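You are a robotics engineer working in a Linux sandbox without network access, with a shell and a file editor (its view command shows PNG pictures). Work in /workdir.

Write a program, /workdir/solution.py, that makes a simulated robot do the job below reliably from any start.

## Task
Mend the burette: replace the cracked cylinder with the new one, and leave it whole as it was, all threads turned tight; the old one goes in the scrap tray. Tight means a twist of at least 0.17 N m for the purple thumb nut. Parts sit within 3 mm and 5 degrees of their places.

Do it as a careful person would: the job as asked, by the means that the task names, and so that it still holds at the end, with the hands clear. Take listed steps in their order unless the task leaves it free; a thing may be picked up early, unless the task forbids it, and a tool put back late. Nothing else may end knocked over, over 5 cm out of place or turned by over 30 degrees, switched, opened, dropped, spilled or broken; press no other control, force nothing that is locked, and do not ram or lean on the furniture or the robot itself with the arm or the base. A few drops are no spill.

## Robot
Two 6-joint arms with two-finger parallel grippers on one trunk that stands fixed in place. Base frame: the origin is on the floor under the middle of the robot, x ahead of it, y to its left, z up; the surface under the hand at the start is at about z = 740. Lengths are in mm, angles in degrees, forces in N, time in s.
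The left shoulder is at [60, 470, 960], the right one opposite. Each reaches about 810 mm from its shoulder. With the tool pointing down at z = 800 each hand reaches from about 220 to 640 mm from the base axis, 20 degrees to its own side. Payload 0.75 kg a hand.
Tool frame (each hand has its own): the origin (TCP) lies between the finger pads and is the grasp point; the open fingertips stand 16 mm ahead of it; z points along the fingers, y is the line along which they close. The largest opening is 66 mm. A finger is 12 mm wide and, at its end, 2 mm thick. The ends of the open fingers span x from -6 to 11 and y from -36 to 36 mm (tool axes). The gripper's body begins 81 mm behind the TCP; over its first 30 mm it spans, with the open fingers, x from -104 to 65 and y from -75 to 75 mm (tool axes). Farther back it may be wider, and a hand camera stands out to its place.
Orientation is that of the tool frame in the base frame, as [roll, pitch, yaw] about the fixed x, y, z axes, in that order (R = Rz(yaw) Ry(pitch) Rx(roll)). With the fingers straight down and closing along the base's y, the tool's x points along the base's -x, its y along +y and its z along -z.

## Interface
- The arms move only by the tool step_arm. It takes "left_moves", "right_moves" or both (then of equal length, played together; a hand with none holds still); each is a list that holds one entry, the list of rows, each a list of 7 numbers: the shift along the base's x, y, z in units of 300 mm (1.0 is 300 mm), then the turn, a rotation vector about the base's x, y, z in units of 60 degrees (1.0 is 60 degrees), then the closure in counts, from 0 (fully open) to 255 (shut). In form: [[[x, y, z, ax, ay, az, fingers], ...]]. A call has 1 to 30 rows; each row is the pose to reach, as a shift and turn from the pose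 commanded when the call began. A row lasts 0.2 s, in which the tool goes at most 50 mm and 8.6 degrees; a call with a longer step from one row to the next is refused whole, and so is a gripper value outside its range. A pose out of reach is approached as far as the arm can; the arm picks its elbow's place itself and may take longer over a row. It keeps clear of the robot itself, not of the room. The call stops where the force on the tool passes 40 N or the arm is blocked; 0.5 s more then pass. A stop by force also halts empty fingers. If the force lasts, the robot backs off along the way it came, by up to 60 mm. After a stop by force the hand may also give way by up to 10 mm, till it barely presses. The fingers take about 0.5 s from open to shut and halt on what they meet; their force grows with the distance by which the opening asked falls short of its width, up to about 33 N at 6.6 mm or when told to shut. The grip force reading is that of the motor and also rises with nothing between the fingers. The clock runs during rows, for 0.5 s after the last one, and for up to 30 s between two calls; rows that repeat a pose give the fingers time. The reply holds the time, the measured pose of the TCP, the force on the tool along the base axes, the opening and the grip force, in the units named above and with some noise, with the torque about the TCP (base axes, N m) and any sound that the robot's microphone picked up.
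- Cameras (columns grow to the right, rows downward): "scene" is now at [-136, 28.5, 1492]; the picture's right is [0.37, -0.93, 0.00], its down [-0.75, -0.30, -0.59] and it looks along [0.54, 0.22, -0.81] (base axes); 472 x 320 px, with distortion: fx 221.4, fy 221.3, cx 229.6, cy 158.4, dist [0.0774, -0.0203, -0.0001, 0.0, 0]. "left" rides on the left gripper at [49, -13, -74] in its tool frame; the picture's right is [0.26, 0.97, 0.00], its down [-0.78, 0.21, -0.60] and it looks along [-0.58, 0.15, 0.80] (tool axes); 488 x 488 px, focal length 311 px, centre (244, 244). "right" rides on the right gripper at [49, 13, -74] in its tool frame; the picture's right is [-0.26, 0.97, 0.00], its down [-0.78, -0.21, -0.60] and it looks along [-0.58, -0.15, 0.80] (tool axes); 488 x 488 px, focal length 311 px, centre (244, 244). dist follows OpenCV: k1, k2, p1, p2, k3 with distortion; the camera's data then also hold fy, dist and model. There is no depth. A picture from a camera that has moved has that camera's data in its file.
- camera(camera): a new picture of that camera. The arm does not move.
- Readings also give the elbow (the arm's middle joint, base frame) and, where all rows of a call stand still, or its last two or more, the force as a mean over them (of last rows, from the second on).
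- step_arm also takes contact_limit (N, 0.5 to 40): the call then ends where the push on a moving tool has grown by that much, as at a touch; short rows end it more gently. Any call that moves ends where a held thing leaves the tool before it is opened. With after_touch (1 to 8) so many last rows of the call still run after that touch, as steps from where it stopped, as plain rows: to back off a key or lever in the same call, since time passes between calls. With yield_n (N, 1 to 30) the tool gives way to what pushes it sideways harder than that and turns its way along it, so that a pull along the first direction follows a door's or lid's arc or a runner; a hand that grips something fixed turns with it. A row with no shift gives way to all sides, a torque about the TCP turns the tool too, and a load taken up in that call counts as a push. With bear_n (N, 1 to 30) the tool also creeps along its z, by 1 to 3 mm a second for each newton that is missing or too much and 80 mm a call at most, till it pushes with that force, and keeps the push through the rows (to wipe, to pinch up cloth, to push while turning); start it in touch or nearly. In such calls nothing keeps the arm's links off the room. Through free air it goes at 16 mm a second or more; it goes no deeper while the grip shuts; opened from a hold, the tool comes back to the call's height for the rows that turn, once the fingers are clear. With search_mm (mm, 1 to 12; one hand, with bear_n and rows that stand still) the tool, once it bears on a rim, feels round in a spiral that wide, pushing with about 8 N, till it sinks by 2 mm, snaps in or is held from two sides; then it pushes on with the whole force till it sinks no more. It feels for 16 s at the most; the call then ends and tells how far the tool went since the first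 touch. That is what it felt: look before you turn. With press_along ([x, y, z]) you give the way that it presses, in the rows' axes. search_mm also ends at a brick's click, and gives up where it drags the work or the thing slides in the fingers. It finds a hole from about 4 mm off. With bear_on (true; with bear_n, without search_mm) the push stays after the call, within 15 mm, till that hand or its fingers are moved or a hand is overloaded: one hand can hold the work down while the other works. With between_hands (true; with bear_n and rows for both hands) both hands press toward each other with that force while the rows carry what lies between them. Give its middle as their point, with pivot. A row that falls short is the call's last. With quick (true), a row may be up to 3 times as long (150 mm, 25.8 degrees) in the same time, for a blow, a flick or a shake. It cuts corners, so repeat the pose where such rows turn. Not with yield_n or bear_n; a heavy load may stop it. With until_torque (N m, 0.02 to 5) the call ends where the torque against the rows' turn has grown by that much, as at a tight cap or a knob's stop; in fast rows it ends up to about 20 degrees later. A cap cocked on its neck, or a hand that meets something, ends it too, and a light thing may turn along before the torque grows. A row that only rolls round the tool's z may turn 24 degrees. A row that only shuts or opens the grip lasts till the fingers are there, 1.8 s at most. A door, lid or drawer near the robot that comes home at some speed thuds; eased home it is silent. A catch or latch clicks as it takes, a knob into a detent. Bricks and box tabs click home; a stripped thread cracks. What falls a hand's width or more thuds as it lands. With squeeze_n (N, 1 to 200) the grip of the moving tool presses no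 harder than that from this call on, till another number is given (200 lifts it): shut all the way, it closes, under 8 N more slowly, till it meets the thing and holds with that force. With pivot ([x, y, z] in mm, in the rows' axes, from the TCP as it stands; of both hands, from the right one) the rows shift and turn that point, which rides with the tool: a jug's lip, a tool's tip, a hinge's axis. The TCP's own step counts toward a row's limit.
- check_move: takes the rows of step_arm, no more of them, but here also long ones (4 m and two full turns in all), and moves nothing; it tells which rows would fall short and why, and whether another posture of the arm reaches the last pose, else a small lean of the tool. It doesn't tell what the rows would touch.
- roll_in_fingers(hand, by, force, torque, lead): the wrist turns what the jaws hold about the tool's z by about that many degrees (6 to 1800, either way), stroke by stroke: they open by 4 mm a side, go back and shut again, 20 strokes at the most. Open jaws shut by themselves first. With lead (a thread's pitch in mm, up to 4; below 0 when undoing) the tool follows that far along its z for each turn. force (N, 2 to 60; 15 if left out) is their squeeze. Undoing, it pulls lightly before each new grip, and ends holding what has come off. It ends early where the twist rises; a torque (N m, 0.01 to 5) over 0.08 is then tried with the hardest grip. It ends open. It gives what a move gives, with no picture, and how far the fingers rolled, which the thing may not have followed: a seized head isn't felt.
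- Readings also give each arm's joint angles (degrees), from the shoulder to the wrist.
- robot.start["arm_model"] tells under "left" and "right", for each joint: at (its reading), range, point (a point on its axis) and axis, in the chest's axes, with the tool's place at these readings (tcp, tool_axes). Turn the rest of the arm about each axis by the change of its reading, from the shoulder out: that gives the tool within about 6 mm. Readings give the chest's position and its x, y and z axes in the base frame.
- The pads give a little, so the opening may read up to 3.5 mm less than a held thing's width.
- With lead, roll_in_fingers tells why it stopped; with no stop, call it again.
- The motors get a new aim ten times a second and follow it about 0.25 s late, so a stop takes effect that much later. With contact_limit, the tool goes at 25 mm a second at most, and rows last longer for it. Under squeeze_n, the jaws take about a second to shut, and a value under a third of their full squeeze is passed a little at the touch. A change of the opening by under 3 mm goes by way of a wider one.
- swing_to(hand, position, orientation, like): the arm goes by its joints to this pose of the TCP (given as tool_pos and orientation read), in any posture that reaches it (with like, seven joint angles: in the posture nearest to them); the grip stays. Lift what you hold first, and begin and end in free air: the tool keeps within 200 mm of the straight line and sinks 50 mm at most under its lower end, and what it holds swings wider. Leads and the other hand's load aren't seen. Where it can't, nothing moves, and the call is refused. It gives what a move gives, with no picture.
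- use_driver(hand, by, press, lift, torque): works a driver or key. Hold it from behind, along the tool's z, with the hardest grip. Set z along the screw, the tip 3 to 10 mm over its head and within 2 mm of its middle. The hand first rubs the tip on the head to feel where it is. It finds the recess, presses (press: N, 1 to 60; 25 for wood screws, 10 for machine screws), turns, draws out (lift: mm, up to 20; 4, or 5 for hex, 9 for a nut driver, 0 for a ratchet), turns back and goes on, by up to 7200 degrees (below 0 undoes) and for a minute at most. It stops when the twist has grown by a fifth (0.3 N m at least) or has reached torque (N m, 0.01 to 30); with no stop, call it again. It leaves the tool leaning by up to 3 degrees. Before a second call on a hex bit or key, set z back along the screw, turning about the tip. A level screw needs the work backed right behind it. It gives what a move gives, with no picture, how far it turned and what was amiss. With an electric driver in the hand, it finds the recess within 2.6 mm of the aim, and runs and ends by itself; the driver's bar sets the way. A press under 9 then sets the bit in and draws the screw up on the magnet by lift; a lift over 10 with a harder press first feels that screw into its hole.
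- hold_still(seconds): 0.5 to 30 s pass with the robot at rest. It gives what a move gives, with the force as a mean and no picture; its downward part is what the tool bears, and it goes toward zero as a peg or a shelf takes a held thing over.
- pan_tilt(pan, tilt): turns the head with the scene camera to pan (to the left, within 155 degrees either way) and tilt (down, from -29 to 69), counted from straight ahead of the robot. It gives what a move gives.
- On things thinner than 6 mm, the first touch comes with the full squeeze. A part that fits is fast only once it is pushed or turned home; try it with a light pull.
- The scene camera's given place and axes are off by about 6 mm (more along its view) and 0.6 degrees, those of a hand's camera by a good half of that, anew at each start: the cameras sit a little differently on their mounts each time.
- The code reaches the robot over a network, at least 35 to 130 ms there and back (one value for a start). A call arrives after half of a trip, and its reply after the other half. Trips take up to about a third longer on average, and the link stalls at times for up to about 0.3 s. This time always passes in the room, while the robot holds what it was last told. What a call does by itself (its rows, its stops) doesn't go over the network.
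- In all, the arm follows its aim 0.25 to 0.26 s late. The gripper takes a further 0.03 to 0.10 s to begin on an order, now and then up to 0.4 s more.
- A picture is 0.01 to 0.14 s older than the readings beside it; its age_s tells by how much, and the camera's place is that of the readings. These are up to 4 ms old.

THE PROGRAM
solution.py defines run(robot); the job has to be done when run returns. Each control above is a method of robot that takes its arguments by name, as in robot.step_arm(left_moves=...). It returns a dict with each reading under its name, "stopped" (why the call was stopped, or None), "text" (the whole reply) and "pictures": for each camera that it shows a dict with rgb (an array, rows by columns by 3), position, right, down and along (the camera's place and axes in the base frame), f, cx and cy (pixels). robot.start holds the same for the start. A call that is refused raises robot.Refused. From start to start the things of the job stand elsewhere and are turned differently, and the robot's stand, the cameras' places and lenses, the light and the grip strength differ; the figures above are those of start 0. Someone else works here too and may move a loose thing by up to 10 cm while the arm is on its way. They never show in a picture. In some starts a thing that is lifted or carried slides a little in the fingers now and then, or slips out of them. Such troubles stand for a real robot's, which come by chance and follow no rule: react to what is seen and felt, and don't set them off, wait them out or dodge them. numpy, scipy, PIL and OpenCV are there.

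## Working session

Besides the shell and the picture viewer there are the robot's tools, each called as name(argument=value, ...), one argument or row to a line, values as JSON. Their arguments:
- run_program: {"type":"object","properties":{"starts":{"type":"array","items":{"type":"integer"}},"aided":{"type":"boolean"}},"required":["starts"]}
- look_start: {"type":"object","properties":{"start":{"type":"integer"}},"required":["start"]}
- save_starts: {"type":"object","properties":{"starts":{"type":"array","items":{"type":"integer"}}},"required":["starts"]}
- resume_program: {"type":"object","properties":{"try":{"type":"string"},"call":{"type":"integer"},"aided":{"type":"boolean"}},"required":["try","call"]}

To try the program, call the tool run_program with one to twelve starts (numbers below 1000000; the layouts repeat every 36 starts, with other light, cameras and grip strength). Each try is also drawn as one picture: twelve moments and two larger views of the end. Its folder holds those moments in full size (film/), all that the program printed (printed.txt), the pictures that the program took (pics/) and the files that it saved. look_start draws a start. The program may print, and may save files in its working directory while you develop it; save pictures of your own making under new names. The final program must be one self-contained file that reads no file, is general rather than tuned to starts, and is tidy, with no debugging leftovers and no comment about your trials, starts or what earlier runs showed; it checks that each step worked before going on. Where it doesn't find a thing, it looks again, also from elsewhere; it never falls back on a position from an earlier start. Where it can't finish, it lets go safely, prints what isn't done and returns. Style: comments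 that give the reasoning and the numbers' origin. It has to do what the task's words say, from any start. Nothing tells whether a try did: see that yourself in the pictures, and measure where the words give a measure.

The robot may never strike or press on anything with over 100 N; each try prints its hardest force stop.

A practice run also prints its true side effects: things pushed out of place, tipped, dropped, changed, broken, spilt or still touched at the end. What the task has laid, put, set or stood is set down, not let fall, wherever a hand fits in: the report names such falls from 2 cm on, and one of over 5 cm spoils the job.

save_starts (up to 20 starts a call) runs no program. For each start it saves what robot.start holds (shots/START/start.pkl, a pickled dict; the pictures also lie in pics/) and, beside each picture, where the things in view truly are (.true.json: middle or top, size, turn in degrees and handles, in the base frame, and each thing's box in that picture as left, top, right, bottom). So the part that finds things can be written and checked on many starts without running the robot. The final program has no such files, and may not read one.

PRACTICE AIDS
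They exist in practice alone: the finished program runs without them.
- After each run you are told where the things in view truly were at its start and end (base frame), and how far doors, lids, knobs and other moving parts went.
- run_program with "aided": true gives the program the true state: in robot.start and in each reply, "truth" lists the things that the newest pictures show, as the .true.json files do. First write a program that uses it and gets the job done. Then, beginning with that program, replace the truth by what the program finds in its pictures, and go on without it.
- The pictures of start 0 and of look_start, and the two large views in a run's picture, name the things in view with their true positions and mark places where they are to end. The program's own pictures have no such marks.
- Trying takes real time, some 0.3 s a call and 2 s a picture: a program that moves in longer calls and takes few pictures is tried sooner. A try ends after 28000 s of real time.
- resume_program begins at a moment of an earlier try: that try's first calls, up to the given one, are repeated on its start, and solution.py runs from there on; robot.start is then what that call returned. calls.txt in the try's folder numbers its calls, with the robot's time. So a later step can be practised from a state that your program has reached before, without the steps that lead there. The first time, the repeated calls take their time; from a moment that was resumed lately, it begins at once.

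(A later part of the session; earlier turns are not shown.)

```bash
cd /workdir && cat dev/src/40_arm.py; cat dev/hook.py dev/mk.sh dev/ed.py dev/ev.sh dev/lg.sh dev/show.py dev/zoom.py
```

```text
# ---------------------------------------------------------------------------------------------
# The arms
# ---------------------------------------------------------------------------------------------

# Upper arm, forearm and wrist-to-TCP lengths, and the upper arm's crank, from the arm model.
LINKS = np.array([305.85, 300.0, 199.7])
CRANK = 11.23
LOWEST, HIGHEST = (-173, -102, CRANK + 7, -173, -103, -173), (173, 69, 175, 173, 124, 173)
# A joint stays put till its aim is this many degrees away (half the gap between slow sweeps up
# and down): its friction over its stiffness.
SLACK = np.array([0.15, 1.1, 0.44, 0.13, 0.2, 0.25])
# How far the true arm may differ from its readings: shift and turn of the whole arm, the joints'
# zeros, the give of shoulder and elbow under gravity, and the links' lengths.
ERROR_SPREAD = np.r_[15, 15, 6, 0.4, 0.4, 3, 2, 2, 2, 4, 4, 3, 0.6, 0.6, 2, 2, 2]
# With the elbow straighter than this, the joints' friction reads as a force near the 40 N stop.
LEAST_BEND = 26.0
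OPEN = 66.0
FINGERTIP = 16.0
# A finger's outline as the hand camera sees it, in the tool frame with y counted from the pad:
# far inner edge, tip, near outer edge, then its foot. Triangulated from pictures at three openings.
FINGER = np.array([(-28.2, 7.2, -55), (-2.2, 0, 16), (7.64, 0, 16), (7.64, 2.03, 16),
                   (17.3, 23.2, -32.5), (17.3, 60, -32.5), (-28.2, 60, -55)])


def finger(gap, side):
    return (FINGER + (0, gap / 2, 0)) * (1, side, 1)


class Arm:
    """One arm, moved in true coordinates.

    The readings are off by millimetres and degrees, so a Kalman filter learns their errors from
    every look at the burette. Friction is overcome by aiming each joint past its goal by its slack.
    """

    def __init__(self, robot, readings, side):
        self.robot, self.readings, self.side = robot, readings, side
        self.mirror = -1 if side == "left" else 1
        self.shoulder = np.array([60.0, -470.0 * self.mirror, 960.0])
        self.home = shift(290, -400 * self.mirror, 1040) @ DOWN  # out of the other arm's way and the scene camera's
        self.errors, self.doubt = np.zeros(len(ERROR_SPREAD)), np.diag(ERROR_SPREAD ** 2)
        self.mount = inv(self.read_pose()) @ View(robot.start["pictures"][side]).camera
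        self.bias, self.slack = np.zeros(6), SLACK.copy()
        self.asked_gap = OPEN
        self.forget_aim()

    # -- kinematics

    def forward(self, joints, links=LINKS):
        waist, shoulder, elbow, twist, wrist, roll = joints
        return (pose(self.shoulder) @ turn("z", self.mirror * waist) @ turn("y", shoulder + CRANK) @ shift(z=links[0])
                @ turn("y", elbow - CRANK) @ shift(z=links[1]) @ turn("z", self.mirror * twist) @ turn("y", wrist)
                @ turn("z", self.mirror * roll) @ shift(z=links[2]))

    def backward(self, tool, links=LINKS):
        """Joint angles for a pose, elbow up; the arm is left straight where it can't reach."""
        upper, fore, hand = links
        wrist = apply(tool, (0, 0, -hand)) - self.shoulder
        bend = np.arccos(np.clip((wrist @ wrist - upper ** 2 - fore ** 2) / (2 * upper * fore), -1, 1))
        slant = np.arctan2(norm(wrist[:2]), wrist[2]) - np.arctan2(fore * np.sin(bend), upper + fore * np.cos(bend))
        slant, bend = np.degrees([slant, bend])
        rest = inv(turn("z", bearing(wrist)) @ turn("y", slant + bend)) @ tool
        return np.array([self.mirror * bearing(wrist), slant - CRANK, bend + CRANK, self.mirror * bearing(rest[:, 2]),
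                         tilt(rest), self.mirror * bearing(rest[2] * (-1, 1, 0, 0))])

    @staticmethod
    def leverage(joints):
        """How level upper arm, forearm and hand lie: their weights' pull goes with it."""
        return np.sin(np.radians([joints[1] + CRANK, joints[1] + joints[2], joints[1] + joints[2] + joints[4]]))

    def sag(self, joints):
        """How far the joints hang below their aims; fitted to readings all over the workspace."""
        upper, fore, hand = self.leverage(joints)
        return self.bias + (0, 1.2 * upper + 0.25 * (fore + hand), 0.5 * fore, 0, 0.4 * hand, 0)

    def joint_errors(self, joints, errors):
        upper, fore, _ = self.leverage(joints)
        return errors[6:12] + (0, errors[12] * upper, errors[13] * fore, 0, 0, 0)

    @staticmethod
    def stand(errors):
        """The error of the whole arm's place, with its turn about the middle of the workspace."""
        middle = shift(450, 0, 800)
        return middle @ from_six(errors[:6]) @ inv(middle)

    def true_pose(self, joints, errors):
        return self.stand(errors) @ self.forward(joints + self.joint_errors(joints, errors), LINKS + errors[14:17])

    def overreach(self, tool):
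        """By how many mm the wrist would lie too far from the shoulder; below 0 where the pose is in reach."""
        upper, fore, hand = LINKS + self.errors[14:17]
        bend = LEAST_BEND + self.errors[8] + self.errors[13]
        return (norm(apply(tool, (0, 0, -hand)) - apply(self.stand(self.errors), self.shoulder))
                - (upper + fore) * np.cos(np.radians(bend / 2)))

    def within_reach(self, tool, pivot=(0, 0, 10)):
        """The pose, leant outward about a point of the tool frame as little as it takes to reach it."""
        point = apply(tool, pivot)
        for _ in range(8):
            excess = self.overreach(tool)
            if excess < 0.05:
                break
            lever = apply(tool, (0, 0, -LINKS[2])) - point
            lean = unit(np.cross(lever, self.shoulder - point)) * min(np.degrees(excess / norm(lever)), 15)
            tool = pose(point) @ from_six(np.r_[0, 0, 0, lean]) @ pose(-point) @ tool
        return tool

    def solve(self, tool):
        """The readings at which the tool truly has this pose, or the nearest one in reach."""
        true = joints = self.backward(inv(self.stand(self.errors)) @ self.within_reach(tool), LINKS + self.errors[14:17])
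        for _ in range(2):
            joints = true - self.joint_errors(joints, self.errors)
        return joints

    def facing(self, point):
        """An upright frame at the point with its x away from the shoulder: there the wrist needs no roll."""
        return pose(point) @ turn("z", bearing(point - self.shoulder))

    def surface(self, gap):
        """Points on the fingers, and on the gripper's body and the camera, both made 6 mm larger than they are."""
        along, across, outward, side = grid(np.linspace(0, 1, 13), np.linspace(0, 1, 4), (0, 0.5, 1), (-1, 1)).T
        fingers = np.c_[-4 - 34 * along + (13 + 52 * along) * across, side * (gap / 2 + (2.5 + 40 * along) * outward),
                        FINGERTIP - 97 * along]
        body = grid(np.linspace(-110, 71, 13), np.linspace(-81, 81, 12), [-75])
        camera = grid(np.linspace(-36, 36, 7), np.linspace(-29, 29, 6), (-30, -10, 10))
        return np.vstack([fingers, body, apply(self.mount, camera)])

    # -- readings

    def call(self, control, **arguments):
        reply = getattr(self.robot, control)(**arguments)
        self.readings.update(reply)
        return reply

    def read_pose(self):
        angles = self.readings[self.side + "_orientation"]
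        return pose(self.readings[self.side + "_tool_pos"], Rotation.from_euler("xyz", angles, degrees=True).as_matrix())

    @property
    def joints(self):
        """From the pose, which is read more finely than the angles, unless the elbow is too straight for that."""
        read = np.delete(self.readings[self.side + "_joint angles"], 2)
        return self.backward(self.read_pose()) if read[2] > CRANK + 6 and read[4] > 5 else read

    @property
    def tool(self):
        return self.true_pose(self.joints, self.errors)

    @property
    def gap(self):
        return self.readings[self.side + "_finger_gap"]

    # -- the hand camera

    def look(self):
        view = View(self.call("camera", camera=self.side)["pictures"][self.side], self.tool @ self.mount)
        for side in (-1, 1):
            outline = view.project(finger(self.gap, side), self.mount).astype(np.int32)
            cv2.fillPoly(view.open, [outline], 0)
            cv2.polylines(view.open, [outline], True, 0, 11)
        keep_view(self, view)  #D
        return view

    def calibrate_camera(self):
        """Find how the camera sits on the hand from the fingers' edges at two openings."""
        shots = []
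        for gap in (20, OPEN):
            self.grip(gap)
            view = View(self.call("camera", camera=self.side)["pictures"][self.side], self.mount)
            points, across = [], []
            for side, (first, count) in itertools.product((-1, 1), ((0, 50), (1, 16), (3, 40))):
                start, end = finger(self.gap, side)[first:first + 2]
                points.append(start + np.linspace(0.12, 0.88, count)[:, None] * (end - start))
                across.append(np.tile(unit(view.project(end) - view.project(start))[::-1] * (side, -side), (count, 1)))
            shots.append((view, np.vstack(points), np.vstack(across)))
        firmness = np.diag(1 / np.array([3, 3, 3, 0.35, 0.35, 0.35]) ** 2) * 0.3
        six = np.zeros(6)
        for reach in (30, 20, 12, 6, 3, 2):
            found = [view.edges(view.project(points, self.mount @ from_six(six)), across,
                                np.tile((0.65, 0, 0), (len(points), 1)), reach) for view, points, across in shots]
            weight = np.concatenate([weight for _, weight in found])

            def misses(six):
                return np.concatenate([((view.project(points, self.mount @ from_six(six)) - pixels) * across).sum(1)
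                                       for (view, points, across), (pixels, _) in zip(shots, found)])
            for _ in range(5):
                miss = misses(six)
                slopes = np.column_stack([misses(six + 0.01 * axis) - miss for axis in np.eye(6)]) / 0.01
                weighted = slopes.T * weight / (1 + (4 * miss / reach) ** 2)
                six -= inv(weighted @ slopes + firmness) @ (weighted @ miss + firmness @ six)
        share = ((abs(miss) < 0.8) & (weight > 0)).mean()
        note("mount", self.side, six, share, (self.mount @ from_six(six))[:3, 3])  #D
        if share > 0.55:
            self.mount = self.mount @ from_six(six)
        return share > 0.55

    def locate(self, view, bodies, others=()):
        """Correct the arm's errors by where the fixed bodies show in the view. Tells whether they did."""
        joints, tool = self.joints, self.tool
        slopes = np.column_stack([to_six(inv(tool) @ self.true_pose(joints, self.errors + 0.01 * axis))
                                  for axis in np.eye(len(self.errors))]) / 0.01
        spread = slopes @ self.doubt @ slopes.T + np.diag(np.array([0.1, 0.1, 0.1, 0.05, 0.05, 0.05]) ** 2)
        reach = np.clip(22 * np.sqrt(np.trace(spread[3:, 3:])), 12, 110)
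        six, covariance, share, count = view.fit(bodies, tool, spread, others, reach)
        note("locate", self.side, "pic", view.number, six, "share %.2f" % share, count, "sd", np.sqrt(np.diag(covariance)))  #D
        if share < 0.6 or count < 60:
            return False
        gain = self.doubt @ slopes.T @ inv(spread)
        self.doubt -= gain @ (spread - covariance) @ gain.T
        seen = tool @ inv(from_six(six))
        self.errors += gain @ to_six(inv(tool) @ seen)
        if norm(six[3:]) > 1:  # too large a step to be linear
            self.errors += gain @ to_six(inv(self.tool) @ seen)
        view.camera = seen @ self.mount
        view.located = (joints, seen, covariance)  #D
        return True

    # -- moving

    def forget_aim(self):
        """The rows count from the pose last commanded, which isn't told: guess it from the readings."""
        self.aim = self.forward(self.joints - self.sag(self.joints))
        self.lag_doubt = np.diag(np.r_[3, 3, 6, 0.4, 0.4, 0.4, 0.1 + 0.2 * SLACK, 0.03 + 0.15 * SLACK] ** 2)

    def aim_for(self, joints, ways=0):
        """The aim that brings the joints to these angles, going these ways (+1, -1, or 0 for at rest)."""
        return joints - self.sag(joints) + self.slack * ways

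    def split(self, start, end):
        """Poses from some joint angles to others, a row apart: 50 mm and 8.6 degrees at most, or 24 for a mere roll."""
        widest = 23.7 if abs(end - start)[:5].max() < 1e-5 else 8.5
        for count in itertools.count(int(abs(end - start)[5] / 23.7) + 1):
            poses = [self.forward(joints) for joints in np.linspace(start, end, count + 1)]
            steps = (to_six(inv(one) @ other) for one, other in zip(poses, poses[1:]))
            if all(norm(step[:3]) < 40 and norm(step[3:]) < widest for step in steps):
                return poses[1:]

    def send(self, steps, **options):
        """Command (joint aims, opening) steps, split into rows that are short enough. Gives why it stopped, if it did."""
        poses, closures, last = [], [], self.backward(self.aim)
        for aim, self.asked_gap in steps:
            aim = np.clip(aim, LOWEST, HIGHEST)
            rows = self.split(last, aim)
            poses += rows
            closures += [float(np.clip(255 * (1 - self.asked_gap / 65.5), 0, 255))] * len(rows)
            last = aim
        for first in range(0, len(poses), 30):
            rows = [[*((end[:3, 3] - self.aim[:3, 3]) / 300).tolist(), *(to_six(end @ inv(self.aim))[3:] / 60).tolist(), closure]
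                    for end, closure in zip(poses[first:first + 30], closures[first:first + 30])]
            reply = self.call("step_arm", **{self.side + "_moves": [rows]}, **options)
            self.aim = poses[first + len(rows) - 1]
            if reply["stopped"]:
                self.forget_aim()
                return reply["stopped"]
        return None

    def grip(self, gap):
        """Ask for this opening; the fingers press with 5 N for each mm that they can't close."""
        return self.send([(self.backward(self.aim), gap)] * 2)

    def follow(self, path, free=True, before=()):
        """Lead the joints along a path; free tells that nothing hinders them, so their lag can be learnt."""
        start = self.joints
        ways = np.clip(np.diff([start, *path], axis=0) * len(path) / 0.06, -1, 1) ** 3
        # First take up the slack, and at the end let it go again: a joint left under strain creeps.
        goals = [np.r_[start[:5], path[0][5]] if before else start, *path, path[-1], path[-1]]
        ways = [ways[0], *ways, ways[-1], 0]
        stopped = self.send([*before, *((self.aim_for(goal, way), before[-1][1] if before else self.asked_gap)
                                        for goal, way in zip(goals, ways))])
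        travel = abs(self.joints - start)
        # What the error model leaves out grows with the way gone: about 0.3 mm in 10 degrees.
        self.doubt[:6, :6] += np.diag(np.array([0.1, 0.1, 0.1, 0.02, 0.02, 0.02]) ** 2) * (0.5 + travel[:5].max() + travel[5] / 100)
        if free and not stopped:
            self.learn_lag(self.joints - path[-1], ways[-2], travel[:5].max())
        note("follow", self.side, self.tool[:3, 3], "err", self.tool[:3, 3] - self.true_pose(path[-1], self.errors)[:3, 3], self.joints - path[-1], "F", self.readings[self.side + "_wrist_force"], "gap", self.gap, stopped or "")  #D
        if stopped:
            raise Trouble(f"the {self.side} arm was stopped: {stopped}")

    def learn_lag(self, miss, ways, travel):
        """A miss comes from a wrong idea of the aim, of a joint's sag or of its slack: a Kalman filter splits it."""
        def shifted(six):
            return pose(six[:3]) @ self.aim @ from_six(np.r_[0, 0, 0, six[3:]])

        slopes = np.column_stack([self.backward(shifted(0.01 * axis)) - self.backward(self.aim) for axis in np.eye(6)]) / 0.01
        mix = np.c_[slopes, np.eye(6), -np.diag(ways)]
        # Each call lands about 0.35 mm and 0.13 degrees off by chance; a joint not led anywhere tells little.
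        chance = slopes * np.repeat([0.35 ** 2, 0.13 ** 2], 3) @ slopes.T + np.diag((0.06 + self.slack * (1 - abs(ways))) ** 2)
        self.lag_doubt += np.diag(np.r_[np.zeros(6), 0.002 * SLACK, 0.0002 * SLACK]) * (0.5 + travel)
        gain = self.lag_doubt @ mix.T @ inv(mix @ self.lag_doubt @ mix.T + chance)
        self.lag_doubt -= gain @ mix @ self.lag_doubt
        change = gain @ miss
        self.aim, self.bias = shifted(change[:6]), self.bias + change[6:12]
        self.slack = np.clip(self.slack + change[12:], 0.3 * SLACK, 1.7 * SLACK)

    def line(self, start, end, speed=25):
        """Joint angles along the straight way between two true poses, at speed mm a row (5 rows a second)."""
        step = to_six(inv(start) @ end)
        rows = int(max(norm(step[:3]) / speed, norm(step[3:]) / 6)) + 1
        return [self.solve(between(start, end, (k + 1) / rows)) for k in range(rows)]

    def move(self, goal, speed=25, free=True):
        self.follow(self.line(self.tool, goal, speed), free)

    def settle(self, goal, within=0.7):
        """Move, and correct till the readings are that near the goal."""
        goal = self.within_reach(goal)
        for _ in range(6):
            miss = to_six(inv(self.tool) @ goal)
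            if norm(miss[:3] * (1, 1, 0.6)) < within and norm(miss[3:]) < within:
                break
            self.move(goal)

    def stroke(self, roll, gap, lift):
        """Grip, strain toward a pose that many mm higher, and roll the wrist to this angle."""
        goal = self.solve(shift(z=lift) @ self.tool)
        strained = self.aim_for(goal, np.clip((goal - self.joints) / 0.06, -1, 1) ** 3)
        return self.send([(self.backward(self.aim), gap), (strained, gap), (np.r_[strained[:5], roll], gap)])

    def wind_back(self, roll, gap, goal):
        """Stop straining, open, roll the wrist to this angle, and come to the goal's place and lean."""
        rest = self.aim_for(self.joints)
        self.follow([np.r_[self.solve(goal)[:5], roll]], before=[(rest, self.asked_gap), (rest, gap), (np.r_[rest[:5], roll], gap)])

# ---- dev hooks
import pickle, time as _time, glob as _glob, os as _os
np.set_printoptions(precision=2, suppress=True, linewidth=250)
_S = dict(log=[], views=[], t=0, n=0, truth=[], echo=False, pics=[], known={})
def note(*a):
    a = [round(float(x), 2) if isinstance(x, (float, np.floating)) else x for x in a]
    if _S['echo']: print(len(_S['log']), *a); return
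    if _S.get('mute'): return
    with open('dbg.txt', 'a') as f: print(len(_S['log']), '%.0fs' % _S['t'], *a, file=f)
def keep_view(arm, view):
    view.number = _S['n']
    _S['views'].append(dict(n=_S['n'], call=len(_S['log']), side=arm.side, gap=arm.gap, mount=arm.mount, joints=arm.joints, guess=view.camera, view=view, truth=_S['truth']))
    for old in _S['views'][:-12]: _freeze(old)
def _freeze(old):
    if old['view'] is not None:
        old.update({k: getattr(old['view'], k, None) for k in ('camera', 'drawn', 'located')}); old['view'] = None
def truth(name):
    return [(t['centre'], t['yaw'], t['tilt']) for t in _S['truth'] if name.replace('left ','').replace('right ','') in t['name'] and 'centre' in t]
class ReplayEnd(BaseException): pass
class Logged:
    def __init__(s, robot, replay=None):
        s.r = robot; s.old = None
        s.Refused = robot.Refused if robot else type('Refused', (Exception,), {})
        if replay:
            s.old = pickle.load(open(f'/workdir/runs/{replay[0]}/log.pkl', 'rb')); s.upto = replay[1]; s.start = s.old['start']
        else: s.start = robot.start
        _S['start'] = s.start
    def __getattr__(s, n):
        def g(**k):
            i = len(_S['log'])
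            if s.old and i < s.upto:
                if i >= len(s.old['log']): raise ReplayEnd('end of log')
                n0, k0, o = s.old['log'][i]
                if n0 != n or set(k0) != set(k): raise ReplayEnd(f'replay diverged at {i}: {n0} {n}')
                o = {**o, 'pictures': {c: {**p, 'rgb': cv2.imdecode(s.old['pics'][_S['n'] + j], 1)} for j, (c, p) in enumerate(o['pictures'].items())}}
            else:
                if s.r is None: raise ReplayEnd('end')
                o = getattr(s.r, n)(**k)
            _S['t'] = o.get('time', _S['t']); _S['truth'] = o.get('truth', []); _S['n'] += len(o.get('pictures', {}))
            if s.r: _S['pics'] += [cv2.imencode('.png', np.asarray(p['rgb']), [cv2.IMWRITE_PNG_COMPRESSION, 1])[1] for p in o.get('pictures', {}).values()]
            _S['log'].append((n, k, {**o, 'text': '', 'pictures': {c: {**p, 'rgb': None} for c, p in o.get('pictures', {}).items()}}))
            odd = {a: b for a, b in o.items() if a not in s.start and 'joints allow' not in a and a not in ('taken', 'truth', 'stops so far') and 'mean force' not in a}
            if odd or o['stopped']: note('REPLY', n, o['stopped'], odd)
            return o
        return g
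_run = run
def run(robot):
    t = _time.time()
    try: _run(Logged(robot, globals().get('REPLAY')))
    except Exception:
        import traceback; note('CRASH', traceback.format_exc()); print('CRASH', traceback.format_exc().splitlines()[-1])
    finally:
        note('real', _time.time() - t, 'cpu', _time.process_time(), 'pics', _S['n'])
        for old in _S['views']: _freeze(old)
        pickle.dump(_S, open('log.pkl', 'wb'))
#!/bin/sh
cd /workdir; { cat dev/src/*.py; [ -n "$1" ] && echo "REPLAY = ('$1', $2)"; cat dev/hook.py; } > solution.py
def sub(f,*pairs):
    import glob
    f=glob.glob(f'/workdir/dev/src/{f}*')[0]; s=open(f).read()
    for a,b in zip(pairs[::2],pairs[1::2]):
        if isinstance(a,tuple):
            i=s.index(a[0]); j=s.index(a[1],i+1) if a[1] else len(s); s=s[:i]+b+s[j:]
        else:
            assert s.count(a)==1,(s.count(a),a); s=s.replace(a,b)
    open(f,'w').write(s)
#!/bin/bash
# ev.sh run [pattern]
cd /workdir; for d in $(ls -dv runs/$1*); do echo "== ${d#runs/} $(tail -1 $d/dbg.txt)"; grep "${2:-REPLY\|TROUBLE\|NOT SEEN\|CRASH}" $d/dbg.txt | sed -E 's/np.float64//g; s/array//g; s/  +/ /g; s/\(the readings.*//; s/\.0\b//g' | cut -c1-${3:-170} | uniq -f2; done
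#!/bin/bash
# lg.sh run from to [exclude]
awk -v a=$2 -v b=$3 '$1>=a && $1<=b' /workdir/runs/$1/dbg.txt | grep -v "${4:-locate}" | sed -E 's/np.float64//g; s/array//g; s/  +/ /g; s/\[ /[/g; s/ \]/]/g; s/\(the readings.*//; s/\.0\b//g; s/ sd \[.*//; s/(follow.* err \[[^]]*\]) \[[^]]*\]/\1/; s/(\.[0-9])[0-9]( |\])/\1\2/g' | cut -c1-${5:-190}
# show.py run cols scale n n n ...
import sys; exec(open('/workdir/dev/lib.py').read())
r,cols,sc,*ns=sys.argv[1:]; S=load(r); T=[]
for n in ns:
    view,v=getview(r,int(n),S); T.append(render(view,v and v['drawn'],float(sc)))
sheet(T,int(cols))
# zoom.py run cols scale half x,y,z n n n : crops about a world point
import sys; exec(open('/workdir/dev/lib.py').read())
r,cols,sc,h,*ns=sys.argv[1:]; S=load(r); T=[]; sc=float(sc); h=int(h)
for n in ns:
    if ',' in n: p=np.array([float(x) for x in n.split(',')]); continue
    over=n.endswith('o'); view,v=getview(r,int(n.strip('o')),S); u=view.project(p) if len(p)==3 else p
    im=render(view,v and v['drawn'] if over else None,sc); T.append(cv2.getRectSubPix(im,(int(2*h*sc),)*2,tuple(np.round(u*sc)+.5)))
sheet(T,int(cols))
```

```bash
cd /workdir && cat dev/lib.py dev/plan_test.py dev/an21.py dev/tight.py dev/slides.py; ls runs | tr '\n' ' '; nproc; free -g; df -h /workdir | tail -1
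```

```text
import glob,re,json
for _f in sorted(glob.glob('/workdir/dev/src/*.py')): exec(compile(open(_f).read(),_f,'exec'))
if 'run' not in globals(): run=None
exec(open('/workdir/dev/hook.py').read()); _S['echo']=True
def shot(s): return pickle.load(open(f'/workdir/shots/{s}/start.pkl','rb'))
def true_things(s): return {t['name']:t for c in('scene','left','right') for t in json.load(open(f'/workdir/shots/{s%36}/pics/000_{c}.true.json'))['things']}
def load(run): return pickle.load(open(f'/workdir/runs/{run}/log.pkl','rb'))
def picfile(run,n): return sorted(f for f in glob.glob(f'/workdir/runs/{run}/pics/*.png') if '/000_' not in f)[n-1]
def picture(f):
    p=json.load(open(f[:-3]+'json')); p['rgb']=cv2.imread(f)[...,::-1].copy(); return p
def getpic(S,n):
    p=[p for _,_,o in S['log'] for p in o['pictures'].values()][n-1]; return {**p,'rgb':cv2.imdecode(S['pics'][n-1],1)}
def getview(run,n,S=None,key='camera'):
    S=S or load(run); v=[v for v in S['views'] if v['n']==n]
    if not v: view=View(getpic(S,n)); view.number=n; return view,None
    v=v[0]; view=View(getpic(S,n),v[key]); view.number=n
    for side in(-1,1):
        o=view.project(finger(v['gap'],side),v['mount']).astype(np.int32); cv2.fillPoly(view.open,[o],0); cv2.polylines(view.open,[o],True,0,11)
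    return view,v
def render(view,drawn=None,sc=1,mask=True):
    im=cv2.resize(view.rgb[...,::-1],None,fx=sc,fy=sc,interpolation=cv2.INTER_CUBIC)
    for px,ok in (drawn or getattr(view,'drawn',None) or []):
        for u,k in zip(px,ok): cv2.circle(im,tuple(int(x) for x in np.round(np.clip((u+.5)*sc-.5,-9,9999))),0,(0,255,255) if k else (0,0,255),-1)
    cv2.putText(im,str(getattr(view,'number','')),(3,14),0,.5,(0,255,255))
    return im
def sheet(T,n,f='/workdir/dev/m.png'):
    h=max(t.shape[0] for t in T); w=max(t.shape[1] for t in T); T=[np.pad(t,((0,h-t.shape[0]),(0,w-t.shape[1]),(0,0))) for t in T]
    n=min(n,len(T)); T=T+[T[0]*0]*(-len(T)%n); cv2.imwrite(f,np.vstack([np.hstack(T[i:i+n]) for i in range(0,len(T),n)]))
import sys; exec(open('/workdir/dev/lib.py').read())
_note=note
def note(*a):
    if a[0] in('route','leaflet','burette'): _note(*a)
for r in sorted(glob.glob('runs/017*'))[int(sys.argv[1]):int(sys.argv[2])]:
    print(r); S=load(r[5:]); view,_=getview('',1,S); t0=_time.time()
    job=Job(Logged(None,(r[5:],0))); job.overview=lambda pan:view
    for a in job.arms: a.move=lambda *a,**k:None
    job.survey()
    for part,where in [(p,None) for p in (*job.nuts,job.head)]+[(job.old,job.tray.frame@shift(z=4))]+[(p,p.seat) for p in (job.new,job.head,*job.nuts[::-1])]:
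        if part.frame is None: continue
        try:
          for k in range(3):
            job.arm,grip,f,part.frame=job.route(part,where)
            if where is None or part.frame is where: break
        except Trouble as e: print(e); part.frame=where if where is not None else job.free_places(part,[job.arms[1]])[0]
    print(_time.time()-t0)
import sys; exec(open('/workdir/dev/lib.py').read())
if not _os.path.exists('dev/first.pkl'):
    D=[]
    for r in sorted(glob.glob('runs/021*')+glob.glob('runs/018*')):
        S=load(r[5:]); B=from_six(np.array(re.search(r'burette \[(.*?)\]',open(r+'/dbg.txt').read())[1].split(),float))
        for v in S['views'][:3]: D.append((r[9:],B,getpic(S,v['n']),{k:v[k] for k in('gap','mount','joints','side','n','camera')}))
    pickle.dump(D,open('dev/first.pkl','wb'))
D=pickle.load(open('dev/first.pkl','rb')); rob=Logged(None,('021_start3',0)); note=lambda *a:None
def mk(p,v,cam):
    view=View(p,cam)
    for side in(-1,1):
        o=view.project(finger(v['gap'],side),v['mount']).astype(np.int32); cv2.fillPoly(view.open,[o],0); cv2.polylines(view.open,[o],True,0,11)
    return view
rng=np.random.default_rng(0); tot=[]; t0=_time.time()
for r,B,p,v in D:
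    arm=Arm(rob,dict(rob.start),v['side']); q=v['joints']; res=[]
    for k in range(5):
        tool=arm.true_pose(q,rng.normal(size=17)*ERROR_SPREAD*(0.6 if k else 0))
        J=np.column_stack([to_six(inv(arm.true_pose(q,arm.errors))@arm.true_pose(q,.01*a)) for a in np.eye(17)])/.01
        view=mk(p,v,tool@v['mount']); six,cov,sh,n=view.fit([(BASE_SHAPE,B),(HEAD_SHAPE,B@shift(z=88))],tool,J@arm.doubt@J.T,[(CRACKED_SHAPE,B@shift(z=28))]+[(NUT_SHAPE,B@shift(0,y,103)) for y in(44,-44)],110)
        res.append((sh,n,tool@inv(from_six(six))))
    best=max(res,key=lambda x:x[1]); out=[(x[0],norm(to_six(inv(best[2])@x[2])[3:])) for x in res]; tot+=out
    if min(o[0] for o in out)<.8 or max(o[1] for o in out)>1: print(r,v['n'],best[1],' '.join('%.2f/%.1f'%o for o in out))
tot=np.array(tot); print('bad',(tot[:,1]>1).mean(),'share of good',np.percentile(tot[tot[:,1]<1,0],[0,10,50]),_time.time()-t0)
import sys,re,numpy as np
for r in sys.argv[1:]:
    out=[]
    for l in open(f'/workdir/runs/{r}/dbg.txt'):
        w=l.split()
        if len(w)<3: continue
        n=[float(x) for x in re.findall(r'-?\d+\.?\d*',l.replace('q6',''))]
        if w[2]=='tighten': out.append((n[2],abs(n[3])-44,n[4],n[7],n[8],n[-1]))
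        elif w[2]=='twist': out[-1]=out[-1][:5]+(n[-1],)
        elif w[2]=='nut' and out:
            print(r,w[0],'z %.1f q6 %d'%(out[-1][2],out[-1][3]),' '.join('%d'%round(100*o[5]) for o in out),'| off',' '.join('%.1f'%np.hypot(*o[:2]) for o in out[-8:]),'| gap',' '.join('%.1f'%o[4] for o in out[-4:]),'yaw',re.findall(r'\], (-?\d+)\.0',l)); out=[]
        elif w[2]=='measure' and 'nut' in l and '856' in l: print('  on',re.findall(r'856.0\], (-?\d+)\.0',l))
import sys,re,glob,numpy as np
for f in sorted(sum((glob.glob(f'/workdir/runs/{r}*/dbg.txt') for r in sys.argv[1:]),[])):
    for l in open(f):
        m=re.match(r'(\d+) \S+ inhand (.*) pic (\d+) \[(.*?)\] share (\S+) (\d+) at \[(.*?)\] (.*)',l)
        if m:
            s=np.array(m[4].split(),float)
            if abs(s[:3]).max()>1.6 or abs(s[3:]).max()>2.5 or float(m[5])<.5: print(f.split('/')[3],m[1],m[2],'pic',m[3],s.round(1),m[5],m[6],'z',m[7].split()[2], 'tilt',re.findall(r', (\d+)\)',m[8]))
002_start1 004_start0 005_start0 005_start36 006_start1 006_start15 006_start16 006_start19 006_start25 006_start33 007_start0 007_start23 007_start29 008_start0 009_start0 010_start0 011_start0 012_start0 012_start6 012_start8 013_start0 014_start0 015_start0 016_start0 017_start1 017_start10 017_start11 017_start14 017_start15 017_start19 017_start20 017_start22 017_start27 017_start35 017_start7 017_start9 018_start0 018_start1 018_start11 018_start7 019_start0 020_start0 020_start6 021_start1 021_start10 021_start15 021_start2 021_start20 021_start27 021_start3 021_start32 021_start4 021_start5 021_start8 021_start9 2
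               total        used        free      shared  buff/cache   available
Mem:               3           0           2           0           0           3
Swap:              0           0           0
/dev/vda        252G  3.2G   79G   4% /
```

```bash
cd /workdir && dev/ev.sh 021; ls runs/021_*9 2>/dev/null | head -30
```

```text
== 021_start1 436 781s real 1233.87 cpu 68.04 pics 121
38 78s REPLY step_arm stopped in row 10 (right hand): the force on the tool passed its limit at 40 N 
44 89s REPLY step_arm stopped in row 11 (right hand): the force on the tool passed its limit at 40 N 
49 99s REPLY step_arm stopped in row 13 (right hand): the force on the tool passed its limit at 40 N 
63 132s TROUBLE the right thumb nut is not seen on its stud
207 396s TROUBLE the valve head is not where it was
219 426s REPLY step_arm stopped in row 12 (left hand): the force on the tool passed its limit at 40 N 
219 426s TROUBLE the left arm was stopped: stopped in row 12 (left hand): the force on the tool passed its limit at 40 N 
== 021_start2 355 629s real 1037.61 cpu 53.16 pics 104
== 021_start3 105 197s real 241.28 cpu 11.86 pics 29
27 46s TROUBLE the right thumb nut is not seen on its stud
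89 174s REPLY step_arm None {'heard': 'thud'}
93 182s TROUBLE the right thumb nut is not seen on its stud
105 197s CRASH Traceback (most recent call last):
== 021_start4 384 683s real 1148.22 cpu 46.07 pics 109
== 021_start5 414 695s real 1142.63 cpu 61.02 pics 106
308 527s TROUBLE the right thumb nut is not where it was
== 021_start8 395 648s real 1072.64 cpu 60.4 pics 104
== 021_start9 179 349s real 483.06 cpu 25.06 pics 62
67 139s REPLY step_arm stopped in row 5 (right hand): the force on the tool passed its limit at 40 N 
76 153s REPLY step_arm stopped in row 10 (right hand): the force on the tool passed its limit at 40 N 
93 199s REPLY step_arm stopped in row 8 (right hand): the force on the tool passed its limit at 40 N 
147 285s REPLY step_arm stopped in row 10 (right hand): the held thing left the tool; the commanded pose is now the measured one {'stopped in row 10 (right hand)': 'the h
147 285s TROUBLE the right arm was stopped: stopped in row 10 (right hand): the held thing left the tool; the commanded pose is now the measured one
179 349s CRASH Traceback (most recent call last):
== 021_start10 391 698s real 1196.74 cpu 83.14 pics 116
== 021_start15 376 642s real 1026.42 cpu 42.99 pics 109
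== 021_start20 360 625s real 1023.11 cpu 59.05 pics 104
== 021_start27 412 706s real 1122.79 cpu 49.03 pics 124
20 37s TROUBLE the left hand's camera does not make out the burette
== 021_start32 380 600s real 1026.71 cpu 42.08 pics 106
calls.txt
dbg.txt
film
film.png
log.pkl
pics
printed.txt
solution.py
```

```bash
cd /workdir && dev/lg.sh 021_start1 24 70 "locate\|follow" 230; dev/lg.sh 021_start9 138 152 "xxx" 200; cat runs/021_start9/printed.txt | tail -5
```

```text
24 40s nut pic 8 [-0. -0.1 -0.2 0. 0.2 0.] share 0.9 111 height 0.0 [([450, 64, 850], -90, 0), ([450, -24, 850], -90, 0)]
26 48s undo tool [-1.1 -45.1 122.1] tilt [1.7 2.2] q6 -159.2 gap 23.4 31.6 [-7.7, -9.1, -13.5] [0.25, -0.02, -0.0]
27 48s nut pic 9 [0.1 -0.2 1.6 0.5 0.2 0.] share 0.6 37 height 1.6 [([450, 64, 850], -90, 0), ([450, -24, 851], -137, 0)]
31 60s undo tool [0.0 -44.4 124.4] tilt [1.8 2.] q6 -159.2 gap 23 30.5 [11.7, 12.5, -9.9] [0.19, -0.12, -0.0]
32 60s nut pic 10 [0.1 -0.2 0.7 0.4 0.2 -0.] share 0.6 37 height 2.4 [([450, 64, 850], -90, 0), ([450, -24, 852], -170, 0)]
35 70s undo tool [-0.1 -44.6 126.6] tilt [1.6 1.7] q6 -159.3 gap 23.4 30.9 [-11.1, -13.2, -19.1] [0.12, -0.18, -0.0]
36 70s nut pic 11 [0.1 -0.2 0.6 0.2 0.2 0.] share 0.6 39 height 3.1 [([450, 64, 850], -90, 0), ([450, -24, 853], 159, 0)]
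38 78s REPLY step_arm stopped in row 10 (right hand): the force on the tool passed its limit at 40 N 
38 78s undo tool [1.2 -44.2 127.2] tilt [1.9 2.0] q6 25.3 gap 23.7 32 [3.7, 2.9, 3.5] [-0.43, 0.08, 0.0]
39 78s nut pic 12 [0.4 0.1 0.5 -0.3 1.1 0.] share 0.9 80 height 3.6 [([450, 64, 850], -90, 0), ([450, -24, 853], -64, 0)]
44 89s REPLY step_arm stopped in row 11 (right hand): the force on the tool passed its limit at 40 N 
44 89s undo tool [-0.1 -44.4 127.8] tilt [1.6 1.8] q6 -6.7 gap 23 31.4 [-3, -2.4, -1.6] [-0.41, 0.07, 0.0]
45 89s nut pic 13 [0.1 0.1 0.3 -0.1 0.6 -0.] share 0.8 70 height 4.0 [([450, 64, 850], -90, 0), ([450, -24, 854], 98, 0)]
49 99s REPLY step_arm stopped in row 13 (right hand): the force on the tool passed its limit at 40 N 
49 99s undo tool [0.3 -44.5 129.3] tilt [1.5 1.9] q6 -48.0 gap 23.7 32 [3.4, 4.2, 1.1] [-0.21, 0.19, 0.0]
50 99s nut pic 14 [0.1 0. 0.6 -0.0 0.3 -0.] share 0.8 72 height 4.6 [([450, 64, 850], -90, 0), ([450, -24, 854], -49, 0)]
56 113s undo tool [-0.2 -44.8 126.8] tilt [1.8 2.1] q6 -158.8 gap 23.4 31.3 [22.7, 26.8, -3.9] [-0.26, 0.25, -0.0]
57 113s nut pic 15 [0.1 -0.1 0.3 0.1 0.2 0.] share 0.6 41 height 4.9 [([450, 64, 850], -90, 0), ([450, -24, 855], -84, 0)]
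59 122s undo tool [-0.3 -44.8 130.3] tilt [1.4 2.0] q6 -159.0 gap 23.7 32.5 [7.7, 9.7, -7.2] [0.35, -0.13, -0.0]
60 122s nut pic 16 [0.1 -0.1 0.7 0.3 0.3 -0.] share 0.6 40 height 5.6 [([450, 64, 850], -90, 0), ([450, -24, 856], -120, 0)]
62 132s undo tool [1.1 -44.0 138.1] tilt [2.1 2.4] q6 -159.5 gap 23.7 32.6 [7.5, 7.1, -4.3] [0.08, -0.18, -0.0]
63 132s nut pic 17 [0.0 0.0 7.2 0.5 -0.1 0.] share 0.4 26 height 12.9 [([450, 64, 850], -90, 0), ([451, -24, 867], -161, 4)]
63 132s TROUBLE the right thumb nut is not seen on its stud
68 141s nut pic 18 [0.2 -0.0 1.2 -0.4 0.8 0.] share 1.0 110 height 6.9 [([450, 64, 850], -90, 0), ([450, -24, 856], -162, 0)]
70 143s nut pic 19 [0.2 0.1 0.1 -0.3 0.8 0.] share 0.9 129 height 7.0 [([450, 64, 850], -90, 0), ([450, -24, 856], -162, 0)]
139 275s follow right [444.5 -82.3 858.9] err [2.1 -1.5 0.9] F [-8.2, -9.3, -2.4] gap 46.8 
140 275s locate right pic 45 [-0.4 0.1 0.4 0.0 0.0 0.3] share 0.8 330
141 277s follow right [443.3 -81.3 850.4] err [1. -0.5 -1.5] F [8.3, 6.6, -0.3] gap 46.8 
142 277s locate right pic 46 [-0.0 0.1 0.0 -0.0 0.0 0.0] share 0.8 320
143 279s follow right [440.8 -79.5 824.8] err [-1.4 1.2 0.8] F [-7.2, -6.4, -1.5] gap 46.8 
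144 280s follow right [441.9 -80.7 823.7] err [-0.3 0.1 -0.2] F [9.9, 9.6, 0.5] gap 46.8 
145 280s locate right pic 47 [0.3 0.1 -0.5 -0.0 0.0 0.0] share 0.7 307
147 285s REPLY step_arm stopped in row 10 (right hand): the held thing left the tool; the commanded pose is now the measured one {'stopped in row 10 (right hand)': 'the held thing left the tool; the c
147 285s follow right [440.9 -81.2 856.2] err [-1.4 -0.6 -0.5] F [-10.5, -10.5, -2] gap 25.4 stopped in row 10 (right hand): the held thing left the tool; the commanded pose is now the measured one
147 285s TROUBLE the right arm was stopped: stopped in row 10 (right hand): the held thing left the tool; the commanded pose is now the measured one
149 288s follow right [440.3 -81.4 887.2] err [-0.7 -0.3 -4.3] F [6.1, 7.1, 0.9] gap 46.4 
150 290s follow right [368.3 -137.8 933.8] err [1.0 1.0 -3.7] F [10.1, 11.3, 2.2] gap 46.4 
151 290s locate right pic 48 [0.1 0.7 0.5 -0.0 0.1 0.0] share 0.8 190
151 290s measure cracked cylinder pic 48 [-13.5 8.3 -1.2 0. -0. -0.] share 0.2 29 [-13.2 -11.7 59.7 0.0 0.3 74.9] [([450, -80, 798], -88, 0)]
151 290s search 48 [(0, ([712., -42., 740.])), (0, ([732., -38., 740.])), (0, ([712., -2., 740.]))]
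152 294s follow right [452.3 -173.6 938.3] err [-1.2 0.0 0.7] F [-8.4, -5.1, -2.1] gap 46.4 
Trying again: the right arm was stopped: stopped in row 10 (right hand): the held thing left the tool; the commanded pose is now the measured one
CRASH <run_path>.Trouble: the cracked cylinder is nowhere to be seen
```

```bash
cd /workdir && grep -h "valve head" runs/021_start{2,4,8}/dbg.txt | grep "measure\|inhand" | sed -E 's/  +/ /g' | awk '{for(i=1;i<=NF;i++) if($i=="share") print $3,$7,$(i+1),$(i+2)}' | tr '\n' ';'; python3 dev/show.py 021_start2 3 1 8 $(grep "valve head" runs/021_start2/dbg.txt | grep "measure\|inhand" | awk '{print $7}' | sed -n '1p;3p;4p;6p;9p')
```

```text
inhand 38 0.65 230;inhand 39 0.69 259;inhand 40 0.65 243;measure 41 0.62 162;measure 58 0.61 147;measure 59 0.72 230;measure 60 0.66 268;inhand 61 0.74 281;inhand 62 0.73 277;inhand 63 0.73 276;inhand 64 0.66 226;inhand 65 0.70 257;measure 66 0.78 245;inhand 43 0.61 213;inhand 44 0.69 242;inhand 45 0.58 205;measure 46 0.64 154;measure 63 0.67 159;measure 64 0.70 206;measure 65 0.58 217;inhand 66 0.59 208;inhand 67 0.61 215;inhand 68 0.61 215;inhand 69 0.61 214;inhand 70 0.62 217;measure 71 0.71 204;inhand 38 0.76 250;inhand 39 0.75 257;inhand 40 0.65 221;measure 41 0.70 162;measure 58 0.64 145;measure 59 0.64 186;measure 60 0.65 239;inhand 61 0.78 263;inhand 62 0.76 257;inhand 63 0.78 263;inhand 64 0.77 261;inhand 65 0.75 252;measure 66 0.86 243;
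```

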